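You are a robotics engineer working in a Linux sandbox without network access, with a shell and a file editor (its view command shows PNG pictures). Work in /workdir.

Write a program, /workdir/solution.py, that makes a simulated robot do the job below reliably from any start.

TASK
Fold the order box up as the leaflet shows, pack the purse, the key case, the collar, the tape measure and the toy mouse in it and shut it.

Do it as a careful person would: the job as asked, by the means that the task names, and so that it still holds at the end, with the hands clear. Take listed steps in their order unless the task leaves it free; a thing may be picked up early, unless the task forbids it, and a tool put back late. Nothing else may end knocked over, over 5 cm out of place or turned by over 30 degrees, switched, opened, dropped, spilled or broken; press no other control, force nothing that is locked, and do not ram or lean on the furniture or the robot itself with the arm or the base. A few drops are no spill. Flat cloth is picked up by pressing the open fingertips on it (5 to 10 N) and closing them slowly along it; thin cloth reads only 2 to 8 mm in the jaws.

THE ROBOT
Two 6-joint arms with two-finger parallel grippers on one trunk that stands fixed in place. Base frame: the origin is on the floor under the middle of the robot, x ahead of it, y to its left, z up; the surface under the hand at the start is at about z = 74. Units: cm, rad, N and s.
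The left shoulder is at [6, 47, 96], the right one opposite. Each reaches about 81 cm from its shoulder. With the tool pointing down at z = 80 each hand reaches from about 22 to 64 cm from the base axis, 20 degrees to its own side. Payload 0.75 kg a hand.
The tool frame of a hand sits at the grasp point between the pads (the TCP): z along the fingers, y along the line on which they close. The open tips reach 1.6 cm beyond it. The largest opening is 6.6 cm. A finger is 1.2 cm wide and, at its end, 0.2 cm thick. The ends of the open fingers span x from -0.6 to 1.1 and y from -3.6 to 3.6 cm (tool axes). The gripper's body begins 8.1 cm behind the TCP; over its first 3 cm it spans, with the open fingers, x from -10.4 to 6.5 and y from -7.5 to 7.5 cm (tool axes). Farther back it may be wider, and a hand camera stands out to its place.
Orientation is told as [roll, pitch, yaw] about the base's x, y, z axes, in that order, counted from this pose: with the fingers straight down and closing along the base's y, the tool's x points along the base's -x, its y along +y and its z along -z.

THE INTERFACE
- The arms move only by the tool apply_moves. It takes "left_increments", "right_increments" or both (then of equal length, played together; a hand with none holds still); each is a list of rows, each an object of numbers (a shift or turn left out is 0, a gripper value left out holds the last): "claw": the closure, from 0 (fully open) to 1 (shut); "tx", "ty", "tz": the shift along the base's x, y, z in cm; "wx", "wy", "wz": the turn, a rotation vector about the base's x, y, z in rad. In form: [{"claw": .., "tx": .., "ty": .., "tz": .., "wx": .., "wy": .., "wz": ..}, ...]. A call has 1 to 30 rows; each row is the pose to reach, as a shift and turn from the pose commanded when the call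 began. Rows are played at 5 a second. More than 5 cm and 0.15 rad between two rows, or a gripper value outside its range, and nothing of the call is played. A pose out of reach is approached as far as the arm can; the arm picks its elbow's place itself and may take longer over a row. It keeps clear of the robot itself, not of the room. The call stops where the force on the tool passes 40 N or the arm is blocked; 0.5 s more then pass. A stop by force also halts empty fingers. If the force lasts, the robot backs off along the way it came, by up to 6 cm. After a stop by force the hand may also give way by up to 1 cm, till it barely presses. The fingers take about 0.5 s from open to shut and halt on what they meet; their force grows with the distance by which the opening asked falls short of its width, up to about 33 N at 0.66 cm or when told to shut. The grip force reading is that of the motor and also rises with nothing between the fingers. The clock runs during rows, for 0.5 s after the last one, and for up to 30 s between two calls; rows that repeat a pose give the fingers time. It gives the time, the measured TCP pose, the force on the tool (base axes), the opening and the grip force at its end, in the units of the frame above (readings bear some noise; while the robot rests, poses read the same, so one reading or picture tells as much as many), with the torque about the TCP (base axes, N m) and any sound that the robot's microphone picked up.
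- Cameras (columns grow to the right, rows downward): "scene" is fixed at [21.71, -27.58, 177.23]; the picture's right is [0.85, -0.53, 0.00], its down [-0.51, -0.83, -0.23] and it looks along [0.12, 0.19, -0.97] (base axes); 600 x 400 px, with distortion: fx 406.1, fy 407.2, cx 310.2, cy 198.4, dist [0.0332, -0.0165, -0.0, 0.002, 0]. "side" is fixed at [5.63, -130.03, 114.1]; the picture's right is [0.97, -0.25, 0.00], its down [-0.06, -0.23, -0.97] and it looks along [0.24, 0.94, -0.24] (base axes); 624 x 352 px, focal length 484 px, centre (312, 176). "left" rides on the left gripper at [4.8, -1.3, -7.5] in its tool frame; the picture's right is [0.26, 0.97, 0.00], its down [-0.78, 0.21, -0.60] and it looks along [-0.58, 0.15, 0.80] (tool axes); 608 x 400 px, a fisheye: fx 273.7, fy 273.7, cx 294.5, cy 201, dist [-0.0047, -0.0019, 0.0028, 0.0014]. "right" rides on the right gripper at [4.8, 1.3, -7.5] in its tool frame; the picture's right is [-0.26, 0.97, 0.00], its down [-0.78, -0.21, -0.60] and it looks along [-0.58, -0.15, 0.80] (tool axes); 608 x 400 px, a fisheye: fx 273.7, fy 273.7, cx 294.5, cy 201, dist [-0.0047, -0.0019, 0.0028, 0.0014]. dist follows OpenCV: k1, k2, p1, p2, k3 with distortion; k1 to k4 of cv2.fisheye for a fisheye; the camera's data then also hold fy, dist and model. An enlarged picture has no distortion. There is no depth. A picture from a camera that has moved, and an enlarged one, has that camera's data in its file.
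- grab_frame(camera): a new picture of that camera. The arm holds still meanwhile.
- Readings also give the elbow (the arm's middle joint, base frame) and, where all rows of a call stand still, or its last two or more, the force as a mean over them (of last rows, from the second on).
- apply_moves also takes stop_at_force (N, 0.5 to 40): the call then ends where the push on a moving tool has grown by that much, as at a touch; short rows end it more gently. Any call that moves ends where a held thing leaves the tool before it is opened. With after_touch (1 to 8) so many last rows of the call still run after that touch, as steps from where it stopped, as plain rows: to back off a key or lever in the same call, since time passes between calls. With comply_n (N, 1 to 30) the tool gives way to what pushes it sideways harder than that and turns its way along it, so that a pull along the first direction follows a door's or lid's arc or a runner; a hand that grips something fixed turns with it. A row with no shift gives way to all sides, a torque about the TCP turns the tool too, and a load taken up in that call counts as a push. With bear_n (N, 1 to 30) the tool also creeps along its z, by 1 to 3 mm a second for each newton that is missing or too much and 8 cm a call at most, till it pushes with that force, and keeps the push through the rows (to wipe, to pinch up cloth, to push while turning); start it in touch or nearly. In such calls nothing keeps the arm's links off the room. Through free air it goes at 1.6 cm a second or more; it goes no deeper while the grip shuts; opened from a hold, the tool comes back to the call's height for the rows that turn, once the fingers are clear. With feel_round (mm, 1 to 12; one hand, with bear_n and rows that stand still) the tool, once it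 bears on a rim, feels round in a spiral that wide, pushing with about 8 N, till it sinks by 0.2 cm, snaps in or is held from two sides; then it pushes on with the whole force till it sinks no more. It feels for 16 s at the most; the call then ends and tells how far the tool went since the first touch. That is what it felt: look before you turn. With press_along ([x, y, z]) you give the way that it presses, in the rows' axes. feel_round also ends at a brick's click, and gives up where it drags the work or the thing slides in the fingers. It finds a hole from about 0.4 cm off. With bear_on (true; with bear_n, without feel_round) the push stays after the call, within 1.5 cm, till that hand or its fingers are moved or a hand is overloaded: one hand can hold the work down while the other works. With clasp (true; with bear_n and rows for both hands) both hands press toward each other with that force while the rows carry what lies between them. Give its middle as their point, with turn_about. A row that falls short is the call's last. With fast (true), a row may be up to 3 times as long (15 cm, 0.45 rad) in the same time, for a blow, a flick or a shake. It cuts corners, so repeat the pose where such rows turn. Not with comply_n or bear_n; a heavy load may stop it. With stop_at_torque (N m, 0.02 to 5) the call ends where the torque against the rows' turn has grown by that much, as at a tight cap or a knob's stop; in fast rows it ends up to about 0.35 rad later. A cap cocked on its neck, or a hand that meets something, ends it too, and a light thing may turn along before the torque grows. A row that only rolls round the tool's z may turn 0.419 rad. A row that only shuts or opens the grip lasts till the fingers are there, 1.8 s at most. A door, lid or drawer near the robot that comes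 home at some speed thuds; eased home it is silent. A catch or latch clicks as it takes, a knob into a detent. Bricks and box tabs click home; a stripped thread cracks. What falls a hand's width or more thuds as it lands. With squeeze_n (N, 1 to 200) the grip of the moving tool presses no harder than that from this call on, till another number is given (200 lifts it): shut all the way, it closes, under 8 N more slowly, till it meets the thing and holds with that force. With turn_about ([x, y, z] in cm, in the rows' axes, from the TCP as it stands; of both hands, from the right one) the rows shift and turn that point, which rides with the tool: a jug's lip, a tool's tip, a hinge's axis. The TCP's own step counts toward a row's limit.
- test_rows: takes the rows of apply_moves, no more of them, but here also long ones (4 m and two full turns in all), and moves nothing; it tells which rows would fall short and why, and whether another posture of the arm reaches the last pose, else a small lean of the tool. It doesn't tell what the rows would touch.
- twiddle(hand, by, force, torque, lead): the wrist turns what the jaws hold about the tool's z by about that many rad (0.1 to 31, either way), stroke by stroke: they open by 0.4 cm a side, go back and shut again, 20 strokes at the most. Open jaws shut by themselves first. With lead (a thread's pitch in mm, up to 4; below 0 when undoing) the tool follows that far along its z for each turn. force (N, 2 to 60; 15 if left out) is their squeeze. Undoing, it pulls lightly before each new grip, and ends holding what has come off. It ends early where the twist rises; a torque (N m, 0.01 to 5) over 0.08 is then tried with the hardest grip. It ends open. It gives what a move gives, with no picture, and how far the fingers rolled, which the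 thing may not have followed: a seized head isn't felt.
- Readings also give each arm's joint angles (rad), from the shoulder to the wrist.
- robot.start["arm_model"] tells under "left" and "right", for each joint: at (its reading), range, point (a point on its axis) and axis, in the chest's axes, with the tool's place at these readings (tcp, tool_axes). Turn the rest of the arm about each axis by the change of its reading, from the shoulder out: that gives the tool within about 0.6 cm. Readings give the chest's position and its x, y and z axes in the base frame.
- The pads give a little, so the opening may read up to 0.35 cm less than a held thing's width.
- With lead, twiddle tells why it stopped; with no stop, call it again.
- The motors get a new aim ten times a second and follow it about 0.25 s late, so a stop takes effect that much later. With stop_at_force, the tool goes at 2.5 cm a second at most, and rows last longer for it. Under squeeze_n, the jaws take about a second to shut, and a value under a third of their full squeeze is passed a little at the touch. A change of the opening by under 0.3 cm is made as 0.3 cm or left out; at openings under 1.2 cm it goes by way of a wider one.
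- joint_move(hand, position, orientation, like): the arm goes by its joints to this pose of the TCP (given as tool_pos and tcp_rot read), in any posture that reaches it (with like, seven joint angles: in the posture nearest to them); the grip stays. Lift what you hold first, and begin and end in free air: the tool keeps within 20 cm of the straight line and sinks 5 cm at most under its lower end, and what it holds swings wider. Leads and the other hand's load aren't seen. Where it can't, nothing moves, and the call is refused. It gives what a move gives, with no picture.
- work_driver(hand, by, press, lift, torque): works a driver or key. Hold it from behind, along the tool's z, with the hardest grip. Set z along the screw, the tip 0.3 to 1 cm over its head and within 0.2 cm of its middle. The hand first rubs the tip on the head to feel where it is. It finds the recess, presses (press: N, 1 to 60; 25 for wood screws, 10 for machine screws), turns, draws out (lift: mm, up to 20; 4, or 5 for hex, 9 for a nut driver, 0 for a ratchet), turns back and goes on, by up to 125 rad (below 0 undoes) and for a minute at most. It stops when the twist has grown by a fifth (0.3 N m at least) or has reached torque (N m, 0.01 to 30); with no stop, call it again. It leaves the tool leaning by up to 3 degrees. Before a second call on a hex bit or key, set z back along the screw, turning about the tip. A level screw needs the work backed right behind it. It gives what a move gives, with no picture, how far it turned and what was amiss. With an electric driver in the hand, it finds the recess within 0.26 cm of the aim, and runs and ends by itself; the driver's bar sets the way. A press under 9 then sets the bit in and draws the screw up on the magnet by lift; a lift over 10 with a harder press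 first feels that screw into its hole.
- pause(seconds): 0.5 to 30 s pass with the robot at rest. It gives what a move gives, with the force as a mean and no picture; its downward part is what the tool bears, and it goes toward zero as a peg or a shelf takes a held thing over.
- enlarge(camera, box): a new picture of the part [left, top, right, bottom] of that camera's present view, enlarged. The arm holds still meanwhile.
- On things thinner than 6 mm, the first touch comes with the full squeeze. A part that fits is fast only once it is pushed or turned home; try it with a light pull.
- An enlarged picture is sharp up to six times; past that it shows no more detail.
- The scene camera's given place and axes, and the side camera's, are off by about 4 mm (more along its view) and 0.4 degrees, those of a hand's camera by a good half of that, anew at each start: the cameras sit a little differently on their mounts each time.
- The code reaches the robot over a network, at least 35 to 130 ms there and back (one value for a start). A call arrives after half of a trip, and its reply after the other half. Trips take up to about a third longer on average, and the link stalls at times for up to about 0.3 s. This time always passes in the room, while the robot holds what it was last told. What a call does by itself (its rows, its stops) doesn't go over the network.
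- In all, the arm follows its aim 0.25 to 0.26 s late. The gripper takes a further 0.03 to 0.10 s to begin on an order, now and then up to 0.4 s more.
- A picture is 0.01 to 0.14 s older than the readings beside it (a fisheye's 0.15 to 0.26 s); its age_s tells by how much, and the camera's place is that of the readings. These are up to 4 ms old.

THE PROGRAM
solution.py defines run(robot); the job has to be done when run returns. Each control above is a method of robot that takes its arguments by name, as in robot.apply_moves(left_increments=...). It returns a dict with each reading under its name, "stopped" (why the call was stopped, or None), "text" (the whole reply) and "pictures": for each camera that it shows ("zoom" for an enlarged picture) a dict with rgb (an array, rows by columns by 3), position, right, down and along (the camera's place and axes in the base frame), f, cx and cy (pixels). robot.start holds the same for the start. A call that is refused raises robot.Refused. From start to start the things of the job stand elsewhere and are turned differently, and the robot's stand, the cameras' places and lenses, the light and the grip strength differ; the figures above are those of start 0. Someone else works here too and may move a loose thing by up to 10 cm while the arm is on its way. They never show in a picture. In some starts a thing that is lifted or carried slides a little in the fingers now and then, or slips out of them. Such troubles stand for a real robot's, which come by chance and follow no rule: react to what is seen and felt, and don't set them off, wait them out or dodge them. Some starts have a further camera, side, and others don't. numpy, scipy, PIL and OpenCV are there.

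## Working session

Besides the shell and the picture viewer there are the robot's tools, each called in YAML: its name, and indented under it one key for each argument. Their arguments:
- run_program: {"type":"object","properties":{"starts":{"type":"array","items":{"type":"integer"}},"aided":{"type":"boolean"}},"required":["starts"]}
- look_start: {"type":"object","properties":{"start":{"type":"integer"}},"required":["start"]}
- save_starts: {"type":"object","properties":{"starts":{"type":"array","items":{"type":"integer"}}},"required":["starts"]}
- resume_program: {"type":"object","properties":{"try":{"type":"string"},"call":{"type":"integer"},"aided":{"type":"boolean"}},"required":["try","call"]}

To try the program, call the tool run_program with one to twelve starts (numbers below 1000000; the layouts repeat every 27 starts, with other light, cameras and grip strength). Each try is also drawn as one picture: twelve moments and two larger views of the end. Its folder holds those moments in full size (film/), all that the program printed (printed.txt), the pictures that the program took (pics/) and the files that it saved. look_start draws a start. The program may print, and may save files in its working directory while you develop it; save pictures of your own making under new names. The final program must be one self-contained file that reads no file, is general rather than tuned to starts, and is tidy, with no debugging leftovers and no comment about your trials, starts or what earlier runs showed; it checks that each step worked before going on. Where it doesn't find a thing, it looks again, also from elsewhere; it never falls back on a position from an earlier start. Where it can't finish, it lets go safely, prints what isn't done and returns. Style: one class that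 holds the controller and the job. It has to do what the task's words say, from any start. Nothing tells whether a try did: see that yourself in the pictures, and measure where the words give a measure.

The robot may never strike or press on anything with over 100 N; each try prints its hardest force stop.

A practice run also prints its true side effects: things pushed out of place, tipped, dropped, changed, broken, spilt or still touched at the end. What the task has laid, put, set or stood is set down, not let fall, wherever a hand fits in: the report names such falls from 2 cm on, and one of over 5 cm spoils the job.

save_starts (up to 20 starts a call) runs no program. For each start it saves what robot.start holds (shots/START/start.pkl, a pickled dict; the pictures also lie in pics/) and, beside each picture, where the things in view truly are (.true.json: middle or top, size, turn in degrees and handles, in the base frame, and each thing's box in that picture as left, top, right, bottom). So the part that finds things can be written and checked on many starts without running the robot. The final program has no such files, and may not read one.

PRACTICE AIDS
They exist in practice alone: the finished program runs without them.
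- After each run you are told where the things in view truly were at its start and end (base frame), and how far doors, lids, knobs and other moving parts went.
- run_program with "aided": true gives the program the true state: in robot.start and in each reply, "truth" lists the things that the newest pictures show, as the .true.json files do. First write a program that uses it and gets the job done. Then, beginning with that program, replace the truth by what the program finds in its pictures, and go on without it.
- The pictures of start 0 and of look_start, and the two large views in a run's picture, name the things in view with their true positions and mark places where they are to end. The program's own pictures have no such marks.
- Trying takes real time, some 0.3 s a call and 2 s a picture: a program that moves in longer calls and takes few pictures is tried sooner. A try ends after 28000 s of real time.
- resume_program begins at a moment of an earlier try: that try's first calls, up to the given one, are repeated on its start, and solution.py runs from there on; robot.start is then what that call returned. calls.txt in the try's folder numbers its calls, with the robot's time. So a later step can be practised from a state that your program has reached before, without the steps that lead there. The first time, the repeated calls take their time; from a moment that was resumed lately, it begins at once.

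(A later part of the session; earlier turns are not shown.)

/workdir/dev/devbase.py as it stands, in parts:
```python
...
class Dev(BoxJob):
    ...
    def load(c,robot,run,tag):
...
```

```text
truly, parts that move: order box front wall turns from 90 (shut) to 0 (open) degrees: -0 at the start, -0.2 to 90.5 on the way, 89.5 at the end; order box right side turns from 90 (shut) to 0 (open) degrees: -0 at the start, -0 to 151.2 on the way, 89.7 at the end; order box wall top turns from 90 (shut) to 0 (open) degrees: -0 at the start, -0.1 to 101.3 on the way, 88.3 at the end; order box right front ear turns from 90 (shut) to 0 (open) degrees: -0 at the start, -33 to 154.5 on the way, 89.6 at the end; order box left side turns from 90 (shut) to 0 (open) degrees: -0 at the start, -0 to 148.3 on the way, 89.5 at the end; order box inner wall turns from 90 (shut) to 0 (open) degrees: -0 at the start, -0.2 to 106 on the way, 90.9 at the end; order box back wall turns from 90 (shut) to 0 (open) degrees: -0 at the start, -0.4 to 90.5 on the way, 87.9 at the end; order box left front ear turns from 90 (shut) to 0 (open) degrees: -0 at the start, -25.5 to 153.9 on the way, 89.6 at the end

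start 20: the program ran to its end; ended at 1149 s after 534 calls; force stops 0; side effects: none; picture: runs/087_start20/film.png
truly, at the start (base frame, cm): order box middle [45.4, 0.0, 74.1], turned -173.0 degrees; purse middle [52.1, 26.6, 74.9], turned 91.0 degrees; order box inside top [45.5, -0.1, 74.2], turned -173.0 degrees; key case middle [36.6, 23.7, 74.9], turned 36.0 degrees; collar middle [25.6, 13.0, 74.8], turned 126.0 degrees; tape measure middle [23.9, -6.4, 74.8], turned 127.0 degrees; toy mouse middle [65.0, 21.2, 74.9], turned 100.0 degrees; order box right side middle [33.7, -1.5, 74.1], turned to 0.0 degrees (shut 90.0, open 0.0); order box right back ear middle [35.2, -12.5, 74.1], turned to 0.0 degrees (shut 90.0, open 0.0); order box right front ear middle [32.3, 9.5, 74.1], turned to -0.0 degrees (shut 90.0, open 0.0); order box back wall middle [46.9, -11.1, 74.1], turned to -0.0 degrees (shut 90.0, open 0.0); type holder middle [42.8, 49.5, 76.0], turned -90.0 degrees; brass s type middle [44.8, 30.0, 75.1], turned -90.0 degrees; order box front wall middle [44.0, 11.1, 74.1], turned to -0.0 degrees (shut 90.0, open 0.0); brass e type middle [36.8, 30.0, 75.1], turned -90.0 degrees; brass h type middle [28.8, 35.5, 75.1], turned -90.0 degrees
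truly, at the end (base frame, cm): order box middle [39.3, 5.0, 74.1], turned 180.0 degrees; purse middle [34.0, 2.2, 75.1], turned 0.0 degrees; order box inside top [39.3, 4.9, 74.2], turned 180.0 degrees; key case middle [43.7, 1.7, 75.1], turned 0.0 degrees; collar middle [34.7, 7.8, 75.0], turned 137.0 degrees; tape measure middle [43.4, 8.1, 75.0], turned 137.0 degrees; toy mouse middle [38.5, 5.1, 75.1], turned 94.0 degrees; oil bottle middle [22.3, -63.3, 77.9], turned -90.0 degrees; thumb nut middle [28.8, 44.0, 74.8], turned -90.0 degrees; end stop middle [28.8, 53.2, 74.7], turned -90.0 degrees; brass h type middle [28.8, 35.5, 75.1], turned -90.0 degrees; brass paw type middle [28.8, 30.0, 75.1], turned -90.0 degrees; type holder middle [42.8, 49.5, 76.0], turned -90.0 degrees; dubbin tin middle [22.3, -70.5, 75.4], turned -90.0 degrees; brass e type middle [36.8, 30.0, 75.1], turned -90.0 degrees; brass s type middle [44.8, 30.0, 75.1], turned -90.0 degrees
truly, parts that move: order box right side turns from 90 (shut) to 0 (open) degrees: 0 at the start, 0 to 151 on the way, 89.8 at the end; order box right back ear turns from 90 (shut) to 0 (open) degrees: 0 at the start, -31.7 to 153.4 on the way, 89.5 at the end; order box right front ear turns from 90 (shut) to 0 (open) degrees: -0 at the start, -31.8 to 155 on the way, 89.6 at the end; order box back wall turns from 90 (shut) to 0 (open) degrees: -0 at the start, -0.2 to 90.5 on the way, 87.9 at the end; order box front wall turns from 90 (shut) to 0 (open) degrees: -0 at the start, -0.2 to 90.5 on the way, 89.5 at the end; order box wall top turns from 90 (shut) to 0 (open) degrees: -0 at the start, -0.4 to 101.1 on the way, 87.8 at the end; order box inner wall turns from 90 (shut) to 0 (open) degrees: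 -0 at the start, -0.3 to 107.2 on the way, 91.5 at the end; order box left front ear turns from 90 (shut) to 0 (open) degrees: -0 at the start, -29.9 to 152 on the way, 89.6 at the end

start 22: the program ran to its end; ended at 1450 s after 680 calls; force stops 2, the hardest at 42 N; side effects: none; picture: runs/087_start22/film.png
truly, at the start (base frame, cm): order box middle [38.1, -2.8, 74.1], turned -177.0 degrees; purse middle [35.9, 19.2, 75.1], turned 79.0 degrees; order box inside top [38.1, -2.9, 74.2], turned -177.0 degrees; key case middle [56.8, 24.5, 74.9], turned 167.0 degrees; collar middle [28.4, 17.1, 75.0], turned 121.0 degrees; tape measure middle [61.3, 9.1, 74.8], turned -179.0 degrees; toy mouse middle [42.7, 18.5, 75.0], turned -14.0 degrees; brass h type middle [33.8, 30.5, 75.1], turned -90.0 degrees; thumb nut middle [33.8, 39.0, 74.8], turned -90.0 degrees; brass e type middle [41.8, 25.0, 75.1], turned -90.0 degrees; brass paw type middle [33.8, 25.0, 75.1], turned -90.0 degrees; brass s type middle [49.8, 25.0, 75.1], turned -90.0 degrees; type holder middle [47.8, 44.5, 76.0], turned -90.0 degrees; order box right side middle [26.3, -3.4, 74.1], turned to 0.0 degrees (shut 90.0, open 0.0); order box front wall middle [37.5, 8.4, 74.1], turned to -0.0 degrees (shut 90.0, open 0.0); order box back wall middle [38.7, -13.9, 74.1], turned to -0.0 degrees (shut 90.0, open 0.0)
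truly, at the end (base frame, cm): order box middle [40.6, 10.8, 74.1], turned -179.0 degrees; purse middle [35.5, 8.7, 75.1], turned 177.0 degrees; order box inside top [40.6, 10.7, 74.2], turned -179.0 degrees; key case middle [45.1, 8.1, 75.1], turned -175.0 degrees; collar middle [35.9, 13.9, 75.0], turned 111.0 degrees; tape measure middle [44.3, 13.8, 75.0], turned -178.0 degrees; toy mouse middle [40.0, 10.7, 75.1], turned -90.0 degrees; end stop middle [33.8, 48.2, 74.7], turned -90.0 degrees; thumb nut middle [33.8, 39.0, 74.8], turned -90.0 degrees; oil bottle middle [27.3, -68.3, 77.9], turned -90.0 degrees; brass h type middle [33.8, 30.5, 75.1], turned -90.0 degrees; type holder middle [47.8, 44.5, 76.0], turned -90.0 degrees; brass paw type middle [33.8, 25.0, 75.1], turned -90.0 degrees; dubbin tin middle [27.3, -75.5, 75.4], turned -90.0 degrees; brass e type middle [41.8, 25.0, 75.1], turned -90.0 degrees; order box wall top middle [40.5, 19.1, 79.5], turned to 88.0 degrees (shut 90.0, open 0.0)
truly, parts that move: order box right side turns from 90 (shut) to 0 (open) degrees: 0 at the start, 0 to 150.6 on the way, 89.8 at the end; order box front wall turns from 90 (shut) to 0 (open) degrees: -0 at the start, -0.2 to 90.5 on the way, 89.5 at the end; order box back wall turns from 90 (shut) to 0 (open) degrees: -0 at the start, -0.6 to 90.7 on the way, 0 at the end; order box lid flap turns from 90 (shut) to 0 (open) degrees: 0 at the start, 0 to 122.2 on the way, 71 at the end; order box right front ear turns from 90 (shut) to 0 (open) degrees: -0 at the start, -30 to 154.7 on the way, 89.6 at the end; order box wall top turns from 90 (shut) to 0 (open) degrees: -0 at the start, -0.3 to 100.6 on the way, 88 at the end; order box inner wall turns from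 90 (shut) to 0 (open) degrees: -0 at the start, -0 to 104.3 on the way, 91.2 at the end; order box left front ear turns from 90 (shut) to 0 (open) degrees: -0 at the start, -39.1 to 150.9 on the way, 89.6 at the end

start 5: the program ran to its end; ended at 1423 s after 639 calls; force stops 0; side effects: none; picture: runs/087_start5/film.png
truly, at the start (base frame, cm): order box middle [41.1, -21.2, 74.1], turned -159.0 degrees; purse middle [60.4, 11.0, 74.9], turned 95.0 degrees; order box inside top [41.1, -21.3, 74.2], turned -159.0 degrees; key case middle [41.7, 9.3, 74.9], turned -105.0 degrees; collar middle [49.9, 8.3, 74.8], turned 105.0 degrees; tape measure middle [31.2, 8.1, 74.8], turned -33.0 degrees; toy mouse middle [54.0, 0.8, 74.9], turned 112.0 degrees; brass paw type middle [33.8, 25.0, 75.1], turned -90.0 degrees; brass e type middle [41.8, 25.0, 75.1], turned -90.0 degrees; brass h type middle [33.8, 30.5, 75.1], turned -90.0 degrees; brass s type middle [49.8, 25.0, 75.1], turned -90.0 degrees; thumb nut middle [33.8, 39.0, 74.8], turned -90.0 degrees; order box right side middle [30.1, -25.5, 74.1], turned to -0.0 degrees (shut 90.0, open 0.0); order box front wall middle [37.0, -10.8, 74.1], turned to -0.0 degrees (shut 90.0, open 0.0); order box wall top middle [36.0, -8.1, 74.1], turned to -0.0 degrees (shut 90.0, open 0.0); order box right front ear middle [26.1, -15.1, 74.1], turned to -0.0 degrees (shut 90.0, open 0.0)
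truly, at the end (base frame, cm): order box middle [39.3, 9.7, 74.1], turned -174.0 degrees; purse middle [34.5, 6.6, 75.1], turned -171.0 degrees; order box inside top [39.3, 9.6, 74.2], turned -174.0 degrees; key case middle [43.8, 7.3, 75.1], turned -173.0 degrees; collar middle [34.4, 12.8, 75.0], turned 138.0 degrees; tape measure middle [43.3, 13.5, 75.0], turned -17.0 degrees; toy mouse middle [38.9, 10.3, 75.1], turned 97.0 degrees; end stop middle [33.8, 48.2, 74.7], turned -90.0 degrees; thumb nut middle [33.8, 39.0, 74.8], turned -90.0 degrees; oil bottle middle [27.3, -68.3, 77.9], turned -90.0 degrees; brass h type middle [33.8, 30.5, 75.1], turned -90.0 degrees; order box lid flap middle [38.5, 16.9, 88.6], turned to -0.8 degrees (shut 90.0, open 0.0); type holder middle [47.8, 44.5, 76.0], turned -90.0 degrees; brass paw type middle [33.8, 25.0, 75.1], turned -90.0 degrees; dubbin tin middle [27.3, -75.5, 75.4], turned -90.0 degrees; brass e type middle [41.8, 25.0, 75.1], turned -90.0 degrees
truly, parts that move: order box right side turns from 90 (shut) to 0 (open) degrees: -0 at the start, -0 to 152.7 on the way, 89.9 at the end; order box front wall turns from 90 (shut) to 0 (open) degrees: -0 at the start, -0.2 to 90.5 on the way, 89.5 at the end; order box wall top turns from 90 (shut) to 0 (open) degrees: -0 at the start, -0.1 to 100.8 on the way, 87.9 at the end; order box right front ear turns from 90 (shut) to 0 (open) degrees: -0 at the start, -40.2 to 153.5 on the way, 89.6 at the end; order box right lid wing turns from 90 (shut) to 0 (open) degrees: 0 at the start, 0 to 160.7 on the way, 93.5 at the end; order box right back ear turns from 90 (shut) to 0 (open) degrees: 0 at the start, -40.1 to 154.4 on the way, 89.6 at the end; order box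 inner wall turns from 90 (shut) to 0 (open) degrees: -0 at the start, -0 to 105.7 on the way, 91.3 at the end; order box left front ear turns from 90 (shut) to 0 (open) degrees: -0 at the start, -46.7 to 151.6 on the way, 89.6 at the end

start 6: the program ran to its end; ended at 1250 s after 576 calls; force stops 0; side effects: order box lid is still touched; picture: runs/087_start6/film.png
truly, at the start (base frame, cm): order box middle [42.3, -2.1, 74.1], turned 154.0 degrees; purse middle [38.2, 23.8, 74.9], turned -11.0 degrees; order box inside top [42.3, -2.2, 74.2], turned 154.0 degrees; key case middle [46.2, 27.0, 74.9], turned -85.0 degrees; collar middle [22.9, 27.3, 74.8], turned 101.0 degrees; tape measure middle [54.2, 28.5, 74.8], turned 172.0 degrees; toy mouse middle [54.2, 20.9, 74.9], turned -70.0 degrees; order box right side middle [31.7, 3.1, 74.1], turned to -0.0 degrees (shut 90.0, open 0.0); order box right back ear middle [26.9, -6.8, 74.1], turned to 0.0 degrees (shut 90.0, open 0.0); brass e type middle [36.8, 35.0, 75.1], turned -90.0 degrees; brass s type middle [44.8, 35.0, 75.1], turned -90.0 degrees; brass h type middle [28.8, 40.5, 75.1], turned -90.0 degrees; order box back wall middle [37.4, -12.1, 74.1], turned to -0.0 degrees (shut 90.0, open 0.0); brass paw type middle [28.8, 35.0, 75.1], turned -90.0 degrees; thumb nut middle [28.8, 49.0, 74.8], turned -90.0 degrees; type holder middle [42.8, 54.5, 76.0], turned -90.0 degrees
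truly, at the end (base frame, cm): order box middle [39.0, 4.3, 74.1], turned -179.0 degrees; purse middle [38.2, 23.8, 74.9], turned -11.0 degrees; order box inside top [39.0, 4.2, 74.2], turned -179.0 degrees; key case middle [46.2, 27.0, 74.9], turned -85.0 degrees; collar middle [22.9, 27.3, 74.8], turned 101.0 degrees; tape measure middle [54.2, 28.5, 74.8], turned 172.0 degrees; toy mouse middle [54.2, 20.9, 74.9], turned -70.0 degrees; order box back wall middle [39.2, -6.9, 74.1], turned to -0.1 degrees (shut 90.0, open 0.0); order box lid middle [39.4, -17.7, 74.1], turned to 0.2 degrees (shut 90.0, open 0.0); order box right back ear middle [33.0, -4.1, 76.8], turned to 88.8 degrees (shut 90.0, open 0.0); order box left back ear middle [45.4, -3.9, 76.8], turned to 88.2 degrees (shut 90.0, open 0.0); order box right lid wing middle [30.8, -18.2, 76.2], turned to 93.1 degrees (shut 90.0, open 0.0); order box left lid wing middle [47.9, -17.9, 76.2], turned to 97.5 degrees (shut 90.0, open 0.0); order box right side middle [29.9, 4.1, 76.8], turned to 89.8 degrees (shut 90.0, open 0.0); order box left side middle [48.2, 4.4, 76.8], turned to 89.8 degrees (shut 90.0, open 0.0); order box lid flap middle [39.6, -28.1, 74.1], turned to -0.0 degrees (shut 90.0, open 0.0)
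truly, parts that move: order box right side turns from 90 (shut) to 0 (open) degrees: -0 at the start, -0 to 150.7 on the way, 89.8 at the end; order box right back ear turns from 90 (shut) to 0 (open) degrees: 0 at the start, -30.1 to 157.4 on the way, 88.8 at the end; order box back wall turns from 90 (shut) to 0 (open) degrees: -0 at the start, -0.3 to 1.2 on the way, -0.1 at the end; order box right front ear turns from 90 (shut) to 0 (open) degrees: -0 at the start, -30.2 to 153.4 on the way, 89.6 at the end; order box front wall turns from 90 (shut) to 0 (open) degrees: -0 at the start, -0.2 to 90.5 on the way, 89.5 at the end; order box wall top turns from 90 (shut) to 0 (open) degrees: -0 at the start, -0.5 to 99 on the way, 88 at the end; order box inner wall turns from 90 (shut) to 0 (open) degrees: -0 at the start, -0.1 to 107.3 on the way, 91.3 at the end; order box left front ear turns from 90 (shut) to 0 (open) degrees: -0 at the start, -33.1 to 151.6 on the way, 89.6 at the end

start 7: the program ran to its end; ended at 188 s after 109 calls; force stops 0; side effects: type leaflet was pushed out of place; order keys was dropped, not set down; key case was let fall 7 cm into its place; picture: runs/087_start7/film.png
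truly, at the start (base frame, cm): order box middle [34.5, -16.6, 74.1], turned 163.0 degrees; purse middle [34.1, 12.8, 74.9], turned -177.0 degrees; order box inside top [34.5, -16.7, 74.2], turned 163.0 degrees; key case middle [61.1, 8.2, 74.9], turned -131.0 degrees; collar middle [27.3, 1.3, 75.0], turned 4.0 degrees; tape measure middle [25.8, 10.3, 74.8], turned 127.0 degrees; toy mouse middle [50.9, 8.7, 74.9], turned 6.0 degrees; brass paw type middle [28.8, 20.0, 75.1], turned -90.0 degrees; brass e type middle [36.8, 20.0, 75.1], turned -90.0 degrees; order box front wall middle [37.8, -5.9, 74.1], turned to -0.0 degrees (shut 90.0, open 0.0); order box right side middle [23.2, -13.1, 74.1], turned to -0.0 degrees (shut 90.0, open 0.0); brass h type middle [28.8, 25.5, 75.1], turned -90.0 degrees; order box wall top middle [38.7, -3.1, 74.1], turned to -0.0 degrees (shut 90.0, open 0.0); order box right front ear middle [26.6, -2.4, 74.1], turned to -0.0 degrees (shut 90.0, open 0.0); brass s type middle [44.8, 20.0, 75.1], turned -90.0 degrees; order box inner wall middle [39.6, -0.3, 74.1], turned to 0.0 degrees (shut 90.0, open 0.0)
truly, at the end (base frame, cm): order box middle [34.5, -16.6, 74.1], turned 163.0 degrees; purse middle [49.6, 26.3, 74.9], turned -170.0 degrees; order box inside top [34.5, -16.7, 74.2], turned 163.0 degrees; key case middle [64.5, 22.7, 75.7], turned 16.0 degrees; collar middle [27.3, 1.3, 75.0], turned 4.0 degrees; tape measure middle [35.8, 27.6, 74.8], turned 138.0 degrees; toy mouse middle [42.8, 25.8, 74.9], turned 4.0 degrees; order box front wall middle [37.8, -5.9, 74.1], turned to -0.0 degrees (shut 90.0, open 0.0); order box wall top middle [38.7, -3.1, 74.1], turned to -0.0 degrees (shut 90.0, open 0.0); order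 box right front ear middle [26.6, -2.4, 74.1], turned to -0.0 degrees (shut 90.0, open 0.0); order box inner wall middle [39.6, -0.3, 74.1], turned to 0.0 degrees (shut 90.0, open 0.0); order box right side middle [23.2, -13.1, 74.1], turned to -0.0 degrees (shut 90.0, open 0.0); order box left front ear middle [49.1, -9.4, 74.1], turned to -0.0 degrees (shut 90.0, open 0.0); order box left side middle [45.8, -20.1, 74.1], turned to -0.0 degrees (shut 90.0, open 0.0); order box back wall middle [31.2, -27.2, 74.1], turned to -0.0 degrees (shut 90.0, open 0.0); order box right back ear middle [20.0, -23.7, 74.1], turned to 0.0 degrees (shut 90.0, open 0.0)
truly, parts that move: order box front wall turns from 90 (shut) to 0 (open) degrees: -0 at the start, -0 to -0 on the way, -0 at the end; order box right side turns from 90 (shut) to 0 (open) degrees: -0 at the start, -0 to -0 on the way, -0 at the end; order box wall top turns from 90 (shut) to 0 (open) degrees: -0 at the start, -0 to -0 on the way, -0 at the end; order box right front ear turns from 90 (shut) to 0 (open) degrees: -0 at the start, -0 to -0 on the way, -0 at the end; order box inner wall turns from 90 (shut) to 0 (open) degrees: 0 at the start, 0 to 0 on the way, 0 at the end; order box lid flap turns from 90 (shut) to 0 (open) degrees: 0 at the start, 0 to 0 on the way, 0 at the end; order box lid turns from 90 (shut) to 0 (open) degrees: 0 at the start, 0 to 0 on the way, 0 at the end; order box left lid wing turns from 90 (shut) to 0 (open) degrees: 0 at the start, 0 to 0 on the way, 0 at the end
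```

```bash
cd /workdir; for s in 4 8 19 25 1 13 26 20 22 5 6 7; do echo "=== $s"; grep -E "FAILED|Trying|NOTE.*(stopped|force|reach)|JUDGE.*back wall est \[[0-9]+, " runs/087_start$s/log.txt | cut -c1-220; tail -1 runs/087_start$s/log.txt | cut -c1-200; done
```

```text
=== 4
NOTE 329 ['stopped in row 11 (left hand): the held thing left the tool; the commanded pose is now the measured one']
JUDGE 20 back wall est [90, 6, 70] true [None, None, 85.7]
Trying again, as the left hand does not reach [49.1  5.1 84.9].
JUDGE 21 back wall est [78, 66, 70] true [None, None, None]
FAILED close the box is not to be seen
FAILED close the box is not to be seen
=== 8
NOTE 363 ['stopped in row 9 (left hand): the held thing left the tool; the commanded pose is now the measured one']
JUDGE 19 back wall est [90, 6, 70] true [None, None, 86.0]
JUDGE 20 back wall est [90, 6, 70] true [None, None, 85.6]
JUDGE 21 back wall est [90, 6, 70] true [None, None, 84.8]
JUDGE 22 back wall est [90, 6, 70] true [None, None, 85.6]
FAILED close the lid does not shut
FAILED close the lid does not shut
=== 19
Trying again, as the tape measure is not in the fingers.
NOTE 473 ['stopped in row 1 (left hand): the force on the tool passed its limit at 40 N (the readings are from after the stop); the commanded pose is now the measured one']
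JUDGE 23 back wall est [90, 6, 70] true [None, None, 85.7]
JUDGE 24 back wall est [90, 6, 70] true [None, None, None]
JUDGE 25 back wall est [90, 6, 70] true [None, None, None]
JUDGE 26 back wall est [90, 6, 70] true [None, None, None]
FAILED close the lid does not shut
FAILED close the lid does not shut
=== 25
NOTE 169 ['stopped in row 2 (right hand): the force on the tool passed its limit at 45 N (the readings are from after the stop); the commanded pose is now the measured one']
Trying again, as a move was stopped: stopped in row 2 (right hand): the force on the tool passed its limit at 45 N (the readings are from after the stop); the commanded pose is now the measured one.
NOTE 333 ['stopped in row 5 (right hand): the force on the tool passed its limit at 56 N (the readings are from after the stop); the commanded pose is now the measured one']
Trying again, as a move was stopped: stopped in row 5 (right hand): the force on the tool passed its limit at 56 N (the readings are from after the stop); the commanded pose is now the measured one.
NOTE 371 ['stopped in row 11 (left hand): the held thing left the tool; the commanded pose is now the measured one']
JUDGE 21 back wall est [90, 6, 70] true [None, None, 87.1]
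JUDGE 22 back wall est [84, 12, 70] true [None, None, 85.6]
JUDGE 23 back wall est [90, 6, 70] true [None, None, 85.7]
FAILED close the box is not to be seen
FAILED close the box is not to be seen
=== 1
Trying again, as the box does not slide to its place.
Trying again, as the box does not slide to its place.
Trying again, as the box does not slide to its place.
Trying again, as the box does not slide to its place.
Trying again, as the box does not slide to its place.
Trying again, as the box does not slide to its place.
Trying again, as the box does not slide to its place.
FAILED start_creases the far wing does not fold
FAILED start_creases the far wing does not fold
=== 13
NOTE 413 ['stopped in row 12 (left hand): the held thing left the tool; the commanded pose is now the measured one']
JUDGE 21 back wall est [90, 6, 70] true [None, None, 85.9]
JUDGE 22 back wall est [90, 6, 70] true [None, None, 86.0]
JUDGE 23 back wall est [90, 6, 70] true [None, None, 86.3]
JUDGE 24 back wall est [90, 6, 70] true [None, None, 86.0]
FAILED close the lid does not shut
FAILED close the lid does not shut
=== 26
NOTE 162 ['stopped in row 6 (right hand): the force on the tool passed its limit at 40 N (the readings are from after the stop); the commanded pose is now the measured one']
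Trying again, as a move was stopped: stopped in row 6 (right hand): the force on the tool passed its limit at 40 N (the readings are from after the stop); the commanded pose is now the measured one.
NOTE 398 ['stopped in row 1 (left hand): the force on the tool passed its limit at 43 N (the readings are from after the stop); the commanded pose is now the measured one']
JUDGE 22 back wall est [90, 6, 70] true [None, None, 86.1]
JUDGE 23 back wall est [90, 12, 70] true [None, None, 85.7]
JUDGE 24 back wall est [90, 6, 70] true [None, None, 85.6]
JUDGE 25 back wall est [90, 6, 70] true [None, None, 85.8]
FAILED close the box is not to be seen
FAILED close the box is not to be seen
=== 20
NOTE 333 ['stopped in row 12 (left hand): the held thing left the tool; the commanded pose is now the measured one']
NOTE 338 ["left hand out of reach, approached as far as the arm can: row 1 (row 1: the arm can't take that pose from this posture; short by 0.0 cm and 0.052 rad)"]
JUDGE 20 back wall est [90, 6, 70] true [None, None, 85.7]
FAILED close the box is not to be seen
FAILED close the box is not to be seen
=== 22
NOTE 596 ['stopped in row 8 (left hand): the force on the tool passed its limit at 42 N (the readings are from after the stop); the commanded pose is now the measured one']
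Trying again, as a move was stopped: stopped in row 8 (left hand): the force on the tool passed its limit at 42 N (the readings are from after the stop); the commanded pose is now the measured one.
JUDGE 23 back wall est [78, 0, 70] true [None, None, None]
NOTE 614 ['stopped in row 5 (right hand): the force on the tool passed its limit at 40 N (the readings are from after the stop); the commanded pose is now the measured one']
Trying again, as a move was stopped: stopped in row 5 (right hand): the force on the tool passed its limit at 40 N (the readings are from after the stop); the commanded pose is now the measured one.
JUDGE 24 back wall est [48, 12, 70] true [None, None, None]
JUDGE 25 back wall est [90, 6, 70] true [None, None, None]
JUDGE 26 back wall est [90, 6, 70] true [None, None, None]
FAILED close the lid does not shut
FAILED close the lid does not shut
=== 5
JUDGE 19 back wall est [90, 6, 70] true [None, None, 0.3]
JUDGE 20 back wall est [90, 6, 70] true [None, None, -0.6]
JUDGE 21 back wall est [90, 6, 70] true [None, None, -0.4]
JUDGE 22 back wall est [90, 6, 70] true [None, None, -0.8]
FAILED close the box is not to be seen
FAILED close the box is not to be seen
=== 6
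NOTE 459 ['stopped in row 12 (left hand): the held thing left the tool; the commanded pose is now the measured one']
FAILED ready_lid the flap does not fold
FAILED ready_lid the flap does not fold
=== 7
NOTE 88 ['stopped in row 13 (left hand): the arm was blocked (hand on something outside); the commanded pose is now the measured one']
Trying again, as a move was stopped: stopped in row 13 (left hand): the arm was blocked (hand on something outside); the commanded pose is now the measured one.
FAILED clear_room the key case is not to be seen
FAILED clear_room the key case is not to be seen
```

```bash
cd /workdir; for s in 4 8 19 25 1 13 26 20 22 5 6; do echo "=== $s $(python3 -c "
import pickle,types
print(pickle.load(open('runs/087_start$s/st_prepare.pkl','rb'))[0]['merge'])")"; grep -E "^  crack|JUDGE|stopped in" runs/087_start$s/log.txt | sed '/near wall est \[[89][0-9]\]/,$d' | grep -v "^Trying" | awk '/crack/{printf "%s", $0; next} {print " ", $0}' | sed 's/JUDGE [0-9]* //; s/(the readings.*//' | cut -c1-170; done
```

```text
=== 4 0
  crack 13 [-0.04  2.4  24.65  6.15  5.33  5.77  5.68  5.18  5.    4.98  4.93] g 0.0 F 14.0  inner wall est [3] true [0.7]
  crack 10 [ 0.03  0.9  22.35  6.13  6.1   6.52  6.5   6.1   6.08  6.02  5.17] g 5.7 F 14.0  inner wall est [11] true [11.0]
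  crack 13 [-0.07  1.8  22.88  6.29  5.78  6.15  6.15  5.49  5.31  5.29  5.24] g 3.5 F 28.0  near wall est [11] true [13.0]
  crack 13 [-0.07  2.1  25.24  5.73  5.19  5.64  5.59  4.79  4.65  4.62  4.56] g 4.3 F 31.0  near wing est [13] true [13.1]
  crack 13 [-0.05  0.6  23.22  6.2   5.96  6.36  6.31  5.96  5.53  5.52  5.12] g 0.0 F 15.0  far wall est [7] true [5.4]
  crack 13 [ 0.    2.1  28.3   5.81  4.68  5.17  5.17  4.61  4.55  4.54  4.48] g 5.5 F 12.0  far wing est [17] true [12.1]
  crack 13 [-0.1   1.5  31.    5.68  5.6   6.09  6.08  5.59  5.57  5.5   4.69] g 8.4 F 27.0  flap est [16] true [13.5]
=== 8 1
  crack 10 [-0.04  1.5  22.4   6.22  6.19  6.55  6.54  6.13  6.1   5.82  5.29] g 4.8 F 14.0  inner wall est [6] true [10.7]
  crack 10 [-0.13  1.8  25.39  6.22  5.62  6.06  6.04  5.42  5.37  5.35  5.28] g 3.9 F 30.0  near wall est [11] true [13.9]
  crack 10 [-0.09  1.2  31.    5.64  5.5   6.04  6.04  5.25  4.96  4.94  4.81] g 7.8 F 34.0  near wing est [13] true [14.1]
  crack 10 [ 0.06  0.9  22.16  6.27  6.24  6.58  6.57  6.18  6.17  6.1   5.31] g 4.0 F 16.0  far wall est [14] true [12.6]
  crack 10 [ 0.04  1.2  27.13  5.87  5.8   6.21  6.18  5.82  5.79  5.71  4.42] g 0.0 F 6.0  far wing est [17] true [14.2]
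  crack 10 [-0.06  1.5  27.72  5.74  5.21  5.69  5.69  5.4   5.17  5.13  4.99] g 8.3 F 28.0  flap est [20] true [14.6]
=== 19 0
  crack 13 [-0.43  2.1  25.07  6.16  5.26  5.62  5.62  5.3   5.23  5.23  4.91] g 0.0 F 13.0  inner wall est [0] true [4.0]
  crack 10 [-0.41  1.2  22.    6.12  6.08  6.4   6.4   6.08  6.04  5.38  5.11] g 3.7 F 11.0  inner wall est [6] true [13.6]
  crack 13 [-0.14  1.8  25.12  6.24  5.58  6.04  5.93  5.26  5.26  5.03  4.84] g 0.1 F 29.0  near wall est [0] true [0.3]
  crack 10 [-0.13  1.5  22.78  6.2   5.54  6.04  6.04  5.46  5.23  5.23  5.19] g 3.0 F 29.0  near wall est [10] true [13.1]
  crack 13 [ 0.02  1.5  22.    5.58  5.03  5.46  5.42  4.8   4.76  4.72  4.64] g 6.4 F 31.0  near wing est [16] true [13.4]
  crack 13 [-0.22  1.5  23.62  6.28  5.97  6.36  6.36  5.77  5.58  5.54  5.42] g 3.7 F 17.0  far wall est [11] true [13.0]
  crack 13 [ 0.01  2.4  26.58  5.77  4.72  5.15  5.07  4.6   4.56  4.52  4.13] g 0.0 F 9.0  far wing est [11] true [9.9]
  crack 13 [ 0.03  1.8  22.43  5.73  5.23  5.69  5.69  5.19  4.52  4.33  4.13] g 0.0 F 28.0  flap est [2] true [0.8]
  crack 10 [ 0.04  1.5  22.    5.58  5.03  5.46  5.42  4.99  4.33  4.21  4.06] g 0.0 F 27.0  flap est [2] true [0.3]
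  crack 8 [ 0.06  1.5  22.28  5.58  5.15  5.66  5.62  5.34  5.15  5.07  4.95] g 7.2 F 29.0  flap est [16] true [14.2]
=== 25 0
  crack 13 [-0.18  0.6  22.    6.14  6.1   6.51  6.47  6.1   5.44  5.37  5.25] g 4.8 F 11.0  inner wall est [11] true [11.8]
  crack 13 [-0.18  2.1  26.81  6.22  5.62  6.14  6.1   5.4   5.37  5.33  5.25] g 3.0 F 30.0  near wall est [13] true [14.2]
  crack 13 [-0.16  2.1  31.    5.66  5.59  6.07  5.99  4.96  4.66  4.66  4.59] g 7.2 F 32.0  NOTE 169 ['stopped in row 2 (right hand): the force on the tool passed its li
  near wing est [12] true [None]
  crack 13 [-0.09  0.3  22.    6.25  6.22  6.59  6.55  6.22  5.44  5.4   5.33] g 4.1 F 15.0  far wall est [9] true [12.0]
  crack 13 [-0.1   2.4  28.18  5.74  4.62  5.03  5.03  4.48  4.22  4.22  4.18] g 0.0 F 10.0  far wing est [0] true [0.3]
  crack 10 [-0.1   0.9  27.23  5.85  5.77  6.14  6.14  5.77  5.77  5.7   4.22] g 0.1 F 8.0  far wing est [9] true [12.7]
  crack 13 [-0.15  1.8  31.    5.7   5.62  6.03  5.99  5.62  5.59  5.51  4.66] g 8.9 F 26.0  flap est [10] true [13.7]
=== 1 1
  crack 10 [-0.77  2.4  25.3   6.12  5.23  5.69  5.73  5.26  5.11  4.99  4.95] g 0.1 F 10.0  inner wall est [0] true [1.3]
  crack 13 [-0.68  1.2  25.81  6.12  5.81  6.16  6.2   5.66  5.5   5.46  5.03] g 0.1 F 13.0  inner wall est [2] true [10.9]
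  crack 8 [-0.67  2.1  25.46  6.16  5.26  5.62  5.62  5.23  5.11  5.11  5.03] g 0.0 F 11.0  inner wall est [7] true [16.8]
  crack 10 [-0.37  1.5  31.    6.2   6.16  6.59  6.59  6.04  5.93  5.89  5.58] g 7.7 F 32.0  near wall est [10] true [15.7]
  crack 10 [-0.05  2.1  31.    5.66  5.5   6.04  6.04  5.03  4.76  4.6   4.56] g 6.0 F 31.0  near wing est [8] true [12.8]
  crack 10 [-0.52  2.4  25.52  6.2   5.26  5.73  5.73  5.23  5.11  5.07  5.03] g 0.0 F 10.0  far wall est [0] true [0.1]
  crack 13 [-0.56  2.4  24.72  6.28  5.5   6.01  5.97  5.26  5.11  5.07  5.03] g 0.0 F 14.0  far wall est [0] true [0.1]
  crack 8 [-0.47  0.3  24.46  6.2   5.38  5.81  5.89  5.26  5.15  5.11  5.07] g 0.1 F 14.0  far wall est [0] true [0.2]
  crack 10 [-0.58  2.4  24.96  6.2   5.5   5.93  6.01  5.26  5.03  4.99  4.95] g 0.1 F 15.0  far wall est [0] true [0.1]
  crack 13 [-0.55  0.6  22.58  6.24  6.16  6.51  6.47  6.16  5.46  5.42  5.11] g 0.0 F 14.0  far wall est [0] true [0.2]
  crack 8 [-0.5   0.6  25.09  6.24  5.93  6.36  6.32  5.93  5.89  5.73  5.03] g 0.1 F 13.0  far wall est [2] true [8.7]
  crack 10 [-0.51  0.3  22.    6.28  6.04  6.4   6.36  5.97  5.5   5.23  5.15] g 1.6 F 11.0  far wall est [9] true [19.6]
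  crack 10 [-0.34  2.1  28.58  5.85  4.45  4.8   4.8   4.45  4.41  4.37  4.37] g 0.1 F 8.0  far wing est [0] true [0.3]
  crack 13 [-0.38  2.4  31.    5.73  4.56  4.88  4.99  4.45  4.21  4.21  4.13] g 0.1 F 11.0  far wing est [0] true [0.2]
  far wing est [0] true [None]
  far wing est [0] true [None]
  far wing est [0] true [None]
  far wing est [0] true [None]
  far wing est [0] true [None]
  far wing est [1] true [None]
  far wing est [0] true [None]
=== 13 1
  crack 10 [-0.15  1.2  22.    6.12  5.53  5.98  5.98  5.53  5.53  5.49  5.25] g 4.3 F 9.0  inner wall est [9] true [11.2]
  crack 10 [-0.1   1.5  25.91  6.16  5.63  6.12  6.12  5.35  5.32  5.28  5.21] g 3.8 F 32.0  near wall est [11] true [13.2]
  crack 10 [-0.13  1.8  28.08  5.63  5.18  5.74  5.71  4.97  4.58  4.55  4.51] g 5.2 F 33.0  near wing est [15] true [12.8]
  crack 10 [-0.15  0.9  23.23  6.26  6.23  6.58  6.54  6.23  6.19  6.12  5.18] g 0.1 F 15.0  far wall est [9] true [9.7]
  crack 10 [-0.14  2.4  30.08  5.74  4.58  5.    4.97  4.58  4.55  4.23  4.13] g 0.0 F 11.0  far wing est [0] true [0.8]
  crack 13 [-0.11  1.5  26.81  5.77  5.71  6.12  6.12  5.63  5.6   4.27  4.13] g 0.0 F 12.0  far wing est [0] true [0.3]
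  crack 8 [-0.11  1.2  30.26  5.74  5.67  6.12  6.12  5.81  5.63  5.56  5.25] g 6.4 F 10.0  far wing est [17] true [15.8]
  crack 10 [-0.09  1.8  26.04  5.74  5.49  5.92  5.92  4.72  4.41  4.41  4.41] g 3.6 F 30.0  flap est [12] true [11.8]
=== 26 1
  crack 10 [-0.12  0.6  22.    6.15  6.14  6.54  6.53  6.12  6.1   5.3   5.2 ] g 5.0 F 12.0  inner wall est [8] true [11.5]
  crack 10 [-0.04  1.5  22.    6.14  5.59  6.04  6.02  5.37  5.36  5.34  5.27] g 3.3 F 28.0  near wall est [11] true [13.7]
  crack 10 [-0.03  2.4  28.93  5.75  5.07  5.51  5.53  4.52  4.51  4.51  4.06] g 0.0 F 27.0  NOTE 162 ['stopped in row 6 (right hand): the force on the tool passed its li
  near wing est [3] true [None]
  crack 13 [-0.06  2.4  29.52  5.71  5.05  5.51  5.42  4.67  4.64  4.61  4.56] g 4.8 F 33.0  near wing est [11] true [13.0]
  crack 10 [-0.25  1.2  22.    6.32  6.26  6.51  6.51  6.19  6.17  5.88  5.3 ] g 4.2 F 13.0  far wall est [9] true [12.4]
  crack 10 [-0.21  2.4  26.6   5.75  4.52  4.9   4.88  4.45  4.32  4.23  4.22] g 0.2 F 10.0  far wing est [0] true [0.3]
  crack 13 [-0.23  1.5  26.16  5.87  5.76  6.15  6.1   5.51  5.49  4.45  4.42] g 0.0 F 10.0  far wing est [0] true [0.5]
  crack 8 [-0.19  1.2  24.77  5.75  5.71  6.12  6.1   5.97  5.71  5.63  4.35] g 0.0 F 5.0  far wing est [12] true [14.6]
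  crack 10 [-0.09  1.8  25.8   5.71  5.46  5.93  5.93  5.44  5.41  5.34  5.15] g 8.2 F 26.0  flap est [15] true [15.6]
=== 20 1
  crack 10 [-0.21  1.2  26.28  6.1   6.07  6.51  6.51  6.03  6.03  5.96  5.25] g 4.2 F 15.0  inner wall est [9] true [11.6]
  crack 10 [-0.06  1.5  22.    6.1   5.74  6.29  6.22  5.51  5.48  5.44  5.37] g 5.1 F 28.0  near wall est [15] true [14.1]
  crack 10 [-0.04  2.4  22.    5.88  4.96  5.51  5.37  4.51  4.48  4.18  3.96] g 0.1 F 27.0  near wing est [2] true [1.0]
  crack 13 [-0.01  2.1  22.    5.81  5.25  5.7   5.74  4.77  4.48  4.48  4.44] g 3.3 F 31.0  near wing est [15] true [12.5]
  crack 10 [-0.07  0.9  23.72  6.22  6.14  6.59  6.55  6.14  6.1   5.59  5.44] g 4.2 F 14.0  far wall est [9] true [12.8]
  crack 10 [-0.05  1.5  30.67  5.74  5.7   6.18  6.18  5.7   5.66  5.59  4.4 ] g 0.0 F 12.0  far wing est [8] true [10.1]
  crack 10 [-0.04  1.8  31.    5.77  5.    5.51  5.48  4.77  4.59  4.55  4.51] g 3.8 F 32.0  flap est [11] true [11.9]
=== 22 0
  crack 13 [ 0.1   1.2  22.    6.19  6.14  6.55  6.52  6.01  5.99  5.38  5.31] g 3.5 F 14.0  inner wall est [12] true [11.4]
  crack 13 [ 0.01  1.5  23.91  6.14  5.56  6.07  6.05  5.36  5.36  5.33  5.27] g 3.3 F 32.0  near wall est [13] true [13.7]
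  crack 13 [-0.06  1.8  23.25  5.62  4.97  5.47  5.47  4.57  4.27  4.19  4.05] g 0.1 F 28.0  near wing est [1] true [0.8]
  crack 10 [-0.02  2.1  24.16  5.76  5.4   5.81  5.78  5.2   4.75  4.72  4.63] g 8.9 F 32.0  near wing est [15] true [13.5]
  crack 13 [ 0.11  0.9  22.94  6.25  6.21  6.6   6.6   6.19  5.56  5.31  5.26] g 2.9 F 18.0  far wall est [15] true [12.5]
  crack 13 [ 0.06  1.8  26.69  5.72  5.54  6.07  5.96  5.22  5.2   5.15  4.18] g 0.1 F 11.0  far wing est [3] true [3.5]
  crack 10 [ 0.08  2.4  30.22  5.78  4.57  5.11  4.99  4.48  4.43  4.28  4.19] g 0.0 F 12.0  far wing est [5] true [2.5]
  crack 8 [ 0.05  1.2  28.56  5.74  5.71  6.14  6.14  5.99  5.67  5.6   5.27] g 5.1 F 13.0  far wing est [20] true [18.6]
  crack 13 [-0.    1.2  22.    5.71  5.17  5.63  5.6   5.15  5.13  5.08  4.61] g 7.4 F 29.0  flap est [17] true [13.0]
=== 5 1
  crack 10 [ 0.2   1.2  23.5   6.09  6.    6.41  6.38  6.    5.97  5.92  5.31] g 6.7 F 15.0  inner wall est [10] true [11.3]
  crack 10 [ 0.03  1.8  22.    6.23  5.51  5.94  5.92  5.37  5.34  5.31  5.25] g 3.5 F 30.0  near wall est [15] true [14.0]
  crack 10 [-0.05  1.8  24.15  5.71  5.08  5.6   5.6   4.81  4.73  4.7   4.64] g 8.1 F 32.0  near wing est [14] true [13.6]
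  crack 10 [ 0.13  0.9  22.    6.23  6.18  6.6   6.55  6.15  6.12  6.09  4.99] g 0.2 F 12.0  far wall est [11] true [11.0]
  crack 10 [ 0.07  1.8  27.91  5.77  5.31  5.71  5.71  5.25  5.22  5.19  4.21] g 0.0 F 7.0  far wing est [10] true [12.7]
  crack 10 [ 0.02  1.5  22.7   5.63  5.37  5.77  5.77  5.37  5.34  5.28  5.13] g 8.4 F 28.0  flap est [14] true [15.6]
=== 6 0
  crack 13 [-0.22  2.4  25.85  6.14  5.27  5.67  5.67  5.12  5.02  4.99  4.93] g 0.0 F 13.0  inner wall est [0] true [0.8]
  crack 10 [-0.18  2.4  26.98  6.11  5.39  5.86  5.83  5.18  5.02  4.96  4.9 ] g 0.1 F 15.0  inner wall est [0] true [0.7]
  crack 8 [-0.23  0.9  24.44  6.11  6.08  6.54  6.57  6.04  6.01  5.95  5.27] g 4.9 F 15.0  inner wall est [8] true [9.5]
  crack 13 [-0.04  1.5  24.65  6.23  5.7   6.23  6.2   5.39  5.3   5.27  5.21] g 3.3 F 31.0  near wall est [12] true [13.6]
  crack 13 [ 0.12  1.8  22.    5.58  5.15  5.52  5.55  4.77  4.56  4.53  4.5 ] g 3.1 F 31.0  near wing est [11] true [13.0]
  crack 13 [-0.02  1.2  26.12  6.2   6.17  6.54  6.54  6.14  6.11  5.05  4.96] g 0.1 F 16.0  far wall est [4] true [2.9]
  crack 10 [-0.13  1.5  22.6   6.32  5.42  5.8   5.83  5.42  5.39  5.36  5.27] g 4.1 F 13.0  far wall est [16] true [14.7]
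  crack 13 [ 0.12  2.4  27.61  5.8   5.24  5.7   5.67  4.87  4.84  4.65  4.59] g 5.0 F 10.0  far wing est [19] true [12.2]
  crack 13 [ 0.17  1.2  22.    5.67  5.61  6.01  6.01  5.15  4.34  4.25  4.12] g 0.0 F 29.0  flap est [4] true [0.4]
  crack 10 [ 0.17  1.8  22.    5.74  5.64  6.11  6.08  5.67  4.53  4.19  4.03] g 0.0 F 31.0  flap est [4] true [0.6]
  crack 8 [ 0.14  1.8  22.    5.74  5.52  5.92  5.89  5.27  4.46  4.25  4.12] g 0.1 F 27.0  flap est [4] true [0.4]
  crack 13 [ 0.16  1.5  22.    5.67  5.55  6.01  6.01  5.52  4.5   4.31  4.19] g 0.0 F 29.0  flap est [6] true [1.2]
```

```bash
cd /workdir; cat runs/087_start7/log.txt | cut -c1-200; grep -n "look\|Trying" runs/087_start1/log.txt | sed -n 12,45p | cut -c1-150
```

```text
== prepare
look 5 t6 [ 34.15 -16.44 -17.42] err [0. 0.] -0.4 q251/251
look 21 t37 [ 34.43 -16.37 -16.95] err [0.28 0.07] 0.1 q253/253
SAVED prepare call 38 t 65.5
== clear_room
  see purse [ 0.   -0.12] 0.91
  pick purse left lean 0 w 4.2 clash 0.0 shift [0. 0.] 0 score 0.94 steep
  width 4.13
  put purse [49.5 26.5] lean 0 clash 0.0 lift 3.5
  see purse [0.25 0.62] 0.88
  see tape measure [0.   0.12] 0.95
  pick tape measure left lean 0 w 4.1 clash 0.0 shift [0. 0.] 0 score 0.99 steep
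  width 3.96
  put tape measure [35.5 27.5] lean 0 clash 0.0 lift 5.2
  see tape measure [0.38 0.5 ] 0.95
  see toy mouse [0.12 0.  ] 0.83
  pick toy mouse left lean 0 w 2.6 clash 0.0 shift [0.   0.25] 0 score 0.81 steep
  width 2.64
  put toy mouse [42.5 26. ] lean 0 clash 0.0 lift 3.5
  see toy mouse [0.12 0.25] 0.85
  see key case [0.25 0.12] 0.81
  pick key case left lean -23 w 5.6 clash 0.6 shift [ 0.   -0.25] 3 score 0.83 
  width 5.52
  put key case [35.5 54.5] lean -23 clash 0.0 lift 7.5
NOTE 88 ['stopped in row 13 (left hand): the arm was blocked (hand on something outside); the commanded pose is now the measured one']
Trying again, as a move was stopped: stopped in row 13 (left hand): the arm was blocked (hand on something outside); the commanded pose is now the measured one.
FAILED clear_room the key case is not to be seen
43:look 190 t355 [ 44.73 -14.17   0.73] err [ 0.97 -0.97] -0.3 q342/347
44:look 197 t371 [ 45.3  -13.11  -0.4 ] err [ 0.94 -0.91] -0.4 q342/349
46:look 220 t415 [ 45.03 -13.5   -0.04] err [ 0.98 -0.89] -0.0 q340/347 NW16?/16
50:look 241 t457 [ 44.73 -13.49   0.68] err [ 0.97 -0.88] -0.3 q342/347 NWg13/12
53:look 248 t474 [ 40.91 -13.16   1.25] err [ 0.96 -0.85] -0.8 q341/347
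55:look 268 t506 [ 37.81 -13.59   1.67] err [ 0.95 -0.88] -0.3 q339/345 FW0?/0
58:look 275 t523 [ 40.86 -13.31   1.06] err [ 1.  -0.9] -0.9 q343/347
60:look 297 t556 [ 37.68 -13.68   1.9 ] err [ 0.92 -0.87] -0.1 q341/343
63:look 304 t573 [ 41.18 -13.08   1.34] err [ 1.03 -0.87] -0.7 q343/347
65:look 331 t617 [ 38.24 -13.62   1.61] err [ 0.99 -0.92] -0.4 q329/334
68:look 338 t634 [ 41.28 -13.22   1.41] err [ 1.03 -0.92] -0.6 q343/347
70:look 360 t667 [ 37.55 -13.78   2.7 ] err [ 0.99 -0.88] -0.3 q338/341
73:look 367 t684 [ 41.22 -13.21   2.74] err [ 0.96 -0.91] -0.3 q345/349
74:look 374 t701 [ 41.1  -12.96   1.93] err [ 0.94 -0.86] -0.1 q342/346
76:look 402 t747 [ 37.44 -13.4    1.84] err [ 0.98 -0.9 ] -0.2 q330/333
79:look 409 t764 [ 41.09 -13.41   1.92] err [ 1.03 -0.91] -0.1 q344/349
81:look 437 t812 [ 37.24 -13.91   1.54] err [ 0.98 -0.9 ] -0.5 q323/325 FW9?/8
84:look 444 t829 [ 41.04 -13.32   1.34] err [ 0.98 -0.91] -0.7 q346/348
86:look 473 t877 [ 37.56 -13.72   0.86] err [ 1.01 -0.82] -0.1 q323/325 FW20?/11
89:look 480 t894 [ 41.   -13.18   0.92] err [ 1.04 -0.87] -0.1 q342/348
91:look 501 t929 [ 38.73 -12.72  -5.12] err [ 0.97 -0.91] -0.1 q288/321 FWg0?/11
94:look 508 t946 [ 39.4  -13.24  -5.27] err [ 1.05 -0.94] -0.3 q307/312
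95:look 515 t962 [ 39.17 -12.93  -4.91] err [ 1.01 -0.92] -0.9 q313/317
97:look 535 t996 [ 37.44 -12.51 -10.9 ] err [ 0.98 -0.9 ] -0.9 q308/338
100:look 542 t1014 [ 37.88 -13.14 -11.08] err [ 1.02 -0.83] -0.1 q327/331
101:look 549 t1032 [ 37.74 -12.99 -10.87] err [ 0.98 -0.88] -0.9 q324/331
102:look 556 t1050 [ 37.82 -12.87 -10.84] err [ 0.96 -0.87] -0.8 q326/332
103:look 563 t1067 [ 37.68 -12.85 -10.69] err [ 1.03 -0.85] -0.7 q328/332
104:look 570 t1085 [ 38.38 -12.74 -10.99] err [ 1.02 -0.83] -1.0 q333/338
105:Trying again, as the box does not slide to its place.
106:look 572 t1085 [ 38.39 -12.74 -10.98] err [ 1.03 -0.83] -1.0 q309/337
109:look 579 t1103 [ 37.73 -12.98 -10.4 ] err [ 0.97 -0.87] -0.4 q323/332
110:look 586 t1121 [ 38.29 -12.62 -10.82] err [ 1.03 -0.92] -0.8 q327/334
111:look 593 t1138 [ 37.5  -13.06 -10.2 ] err [ 0.94 -0.86] -0.2 q328/333
```

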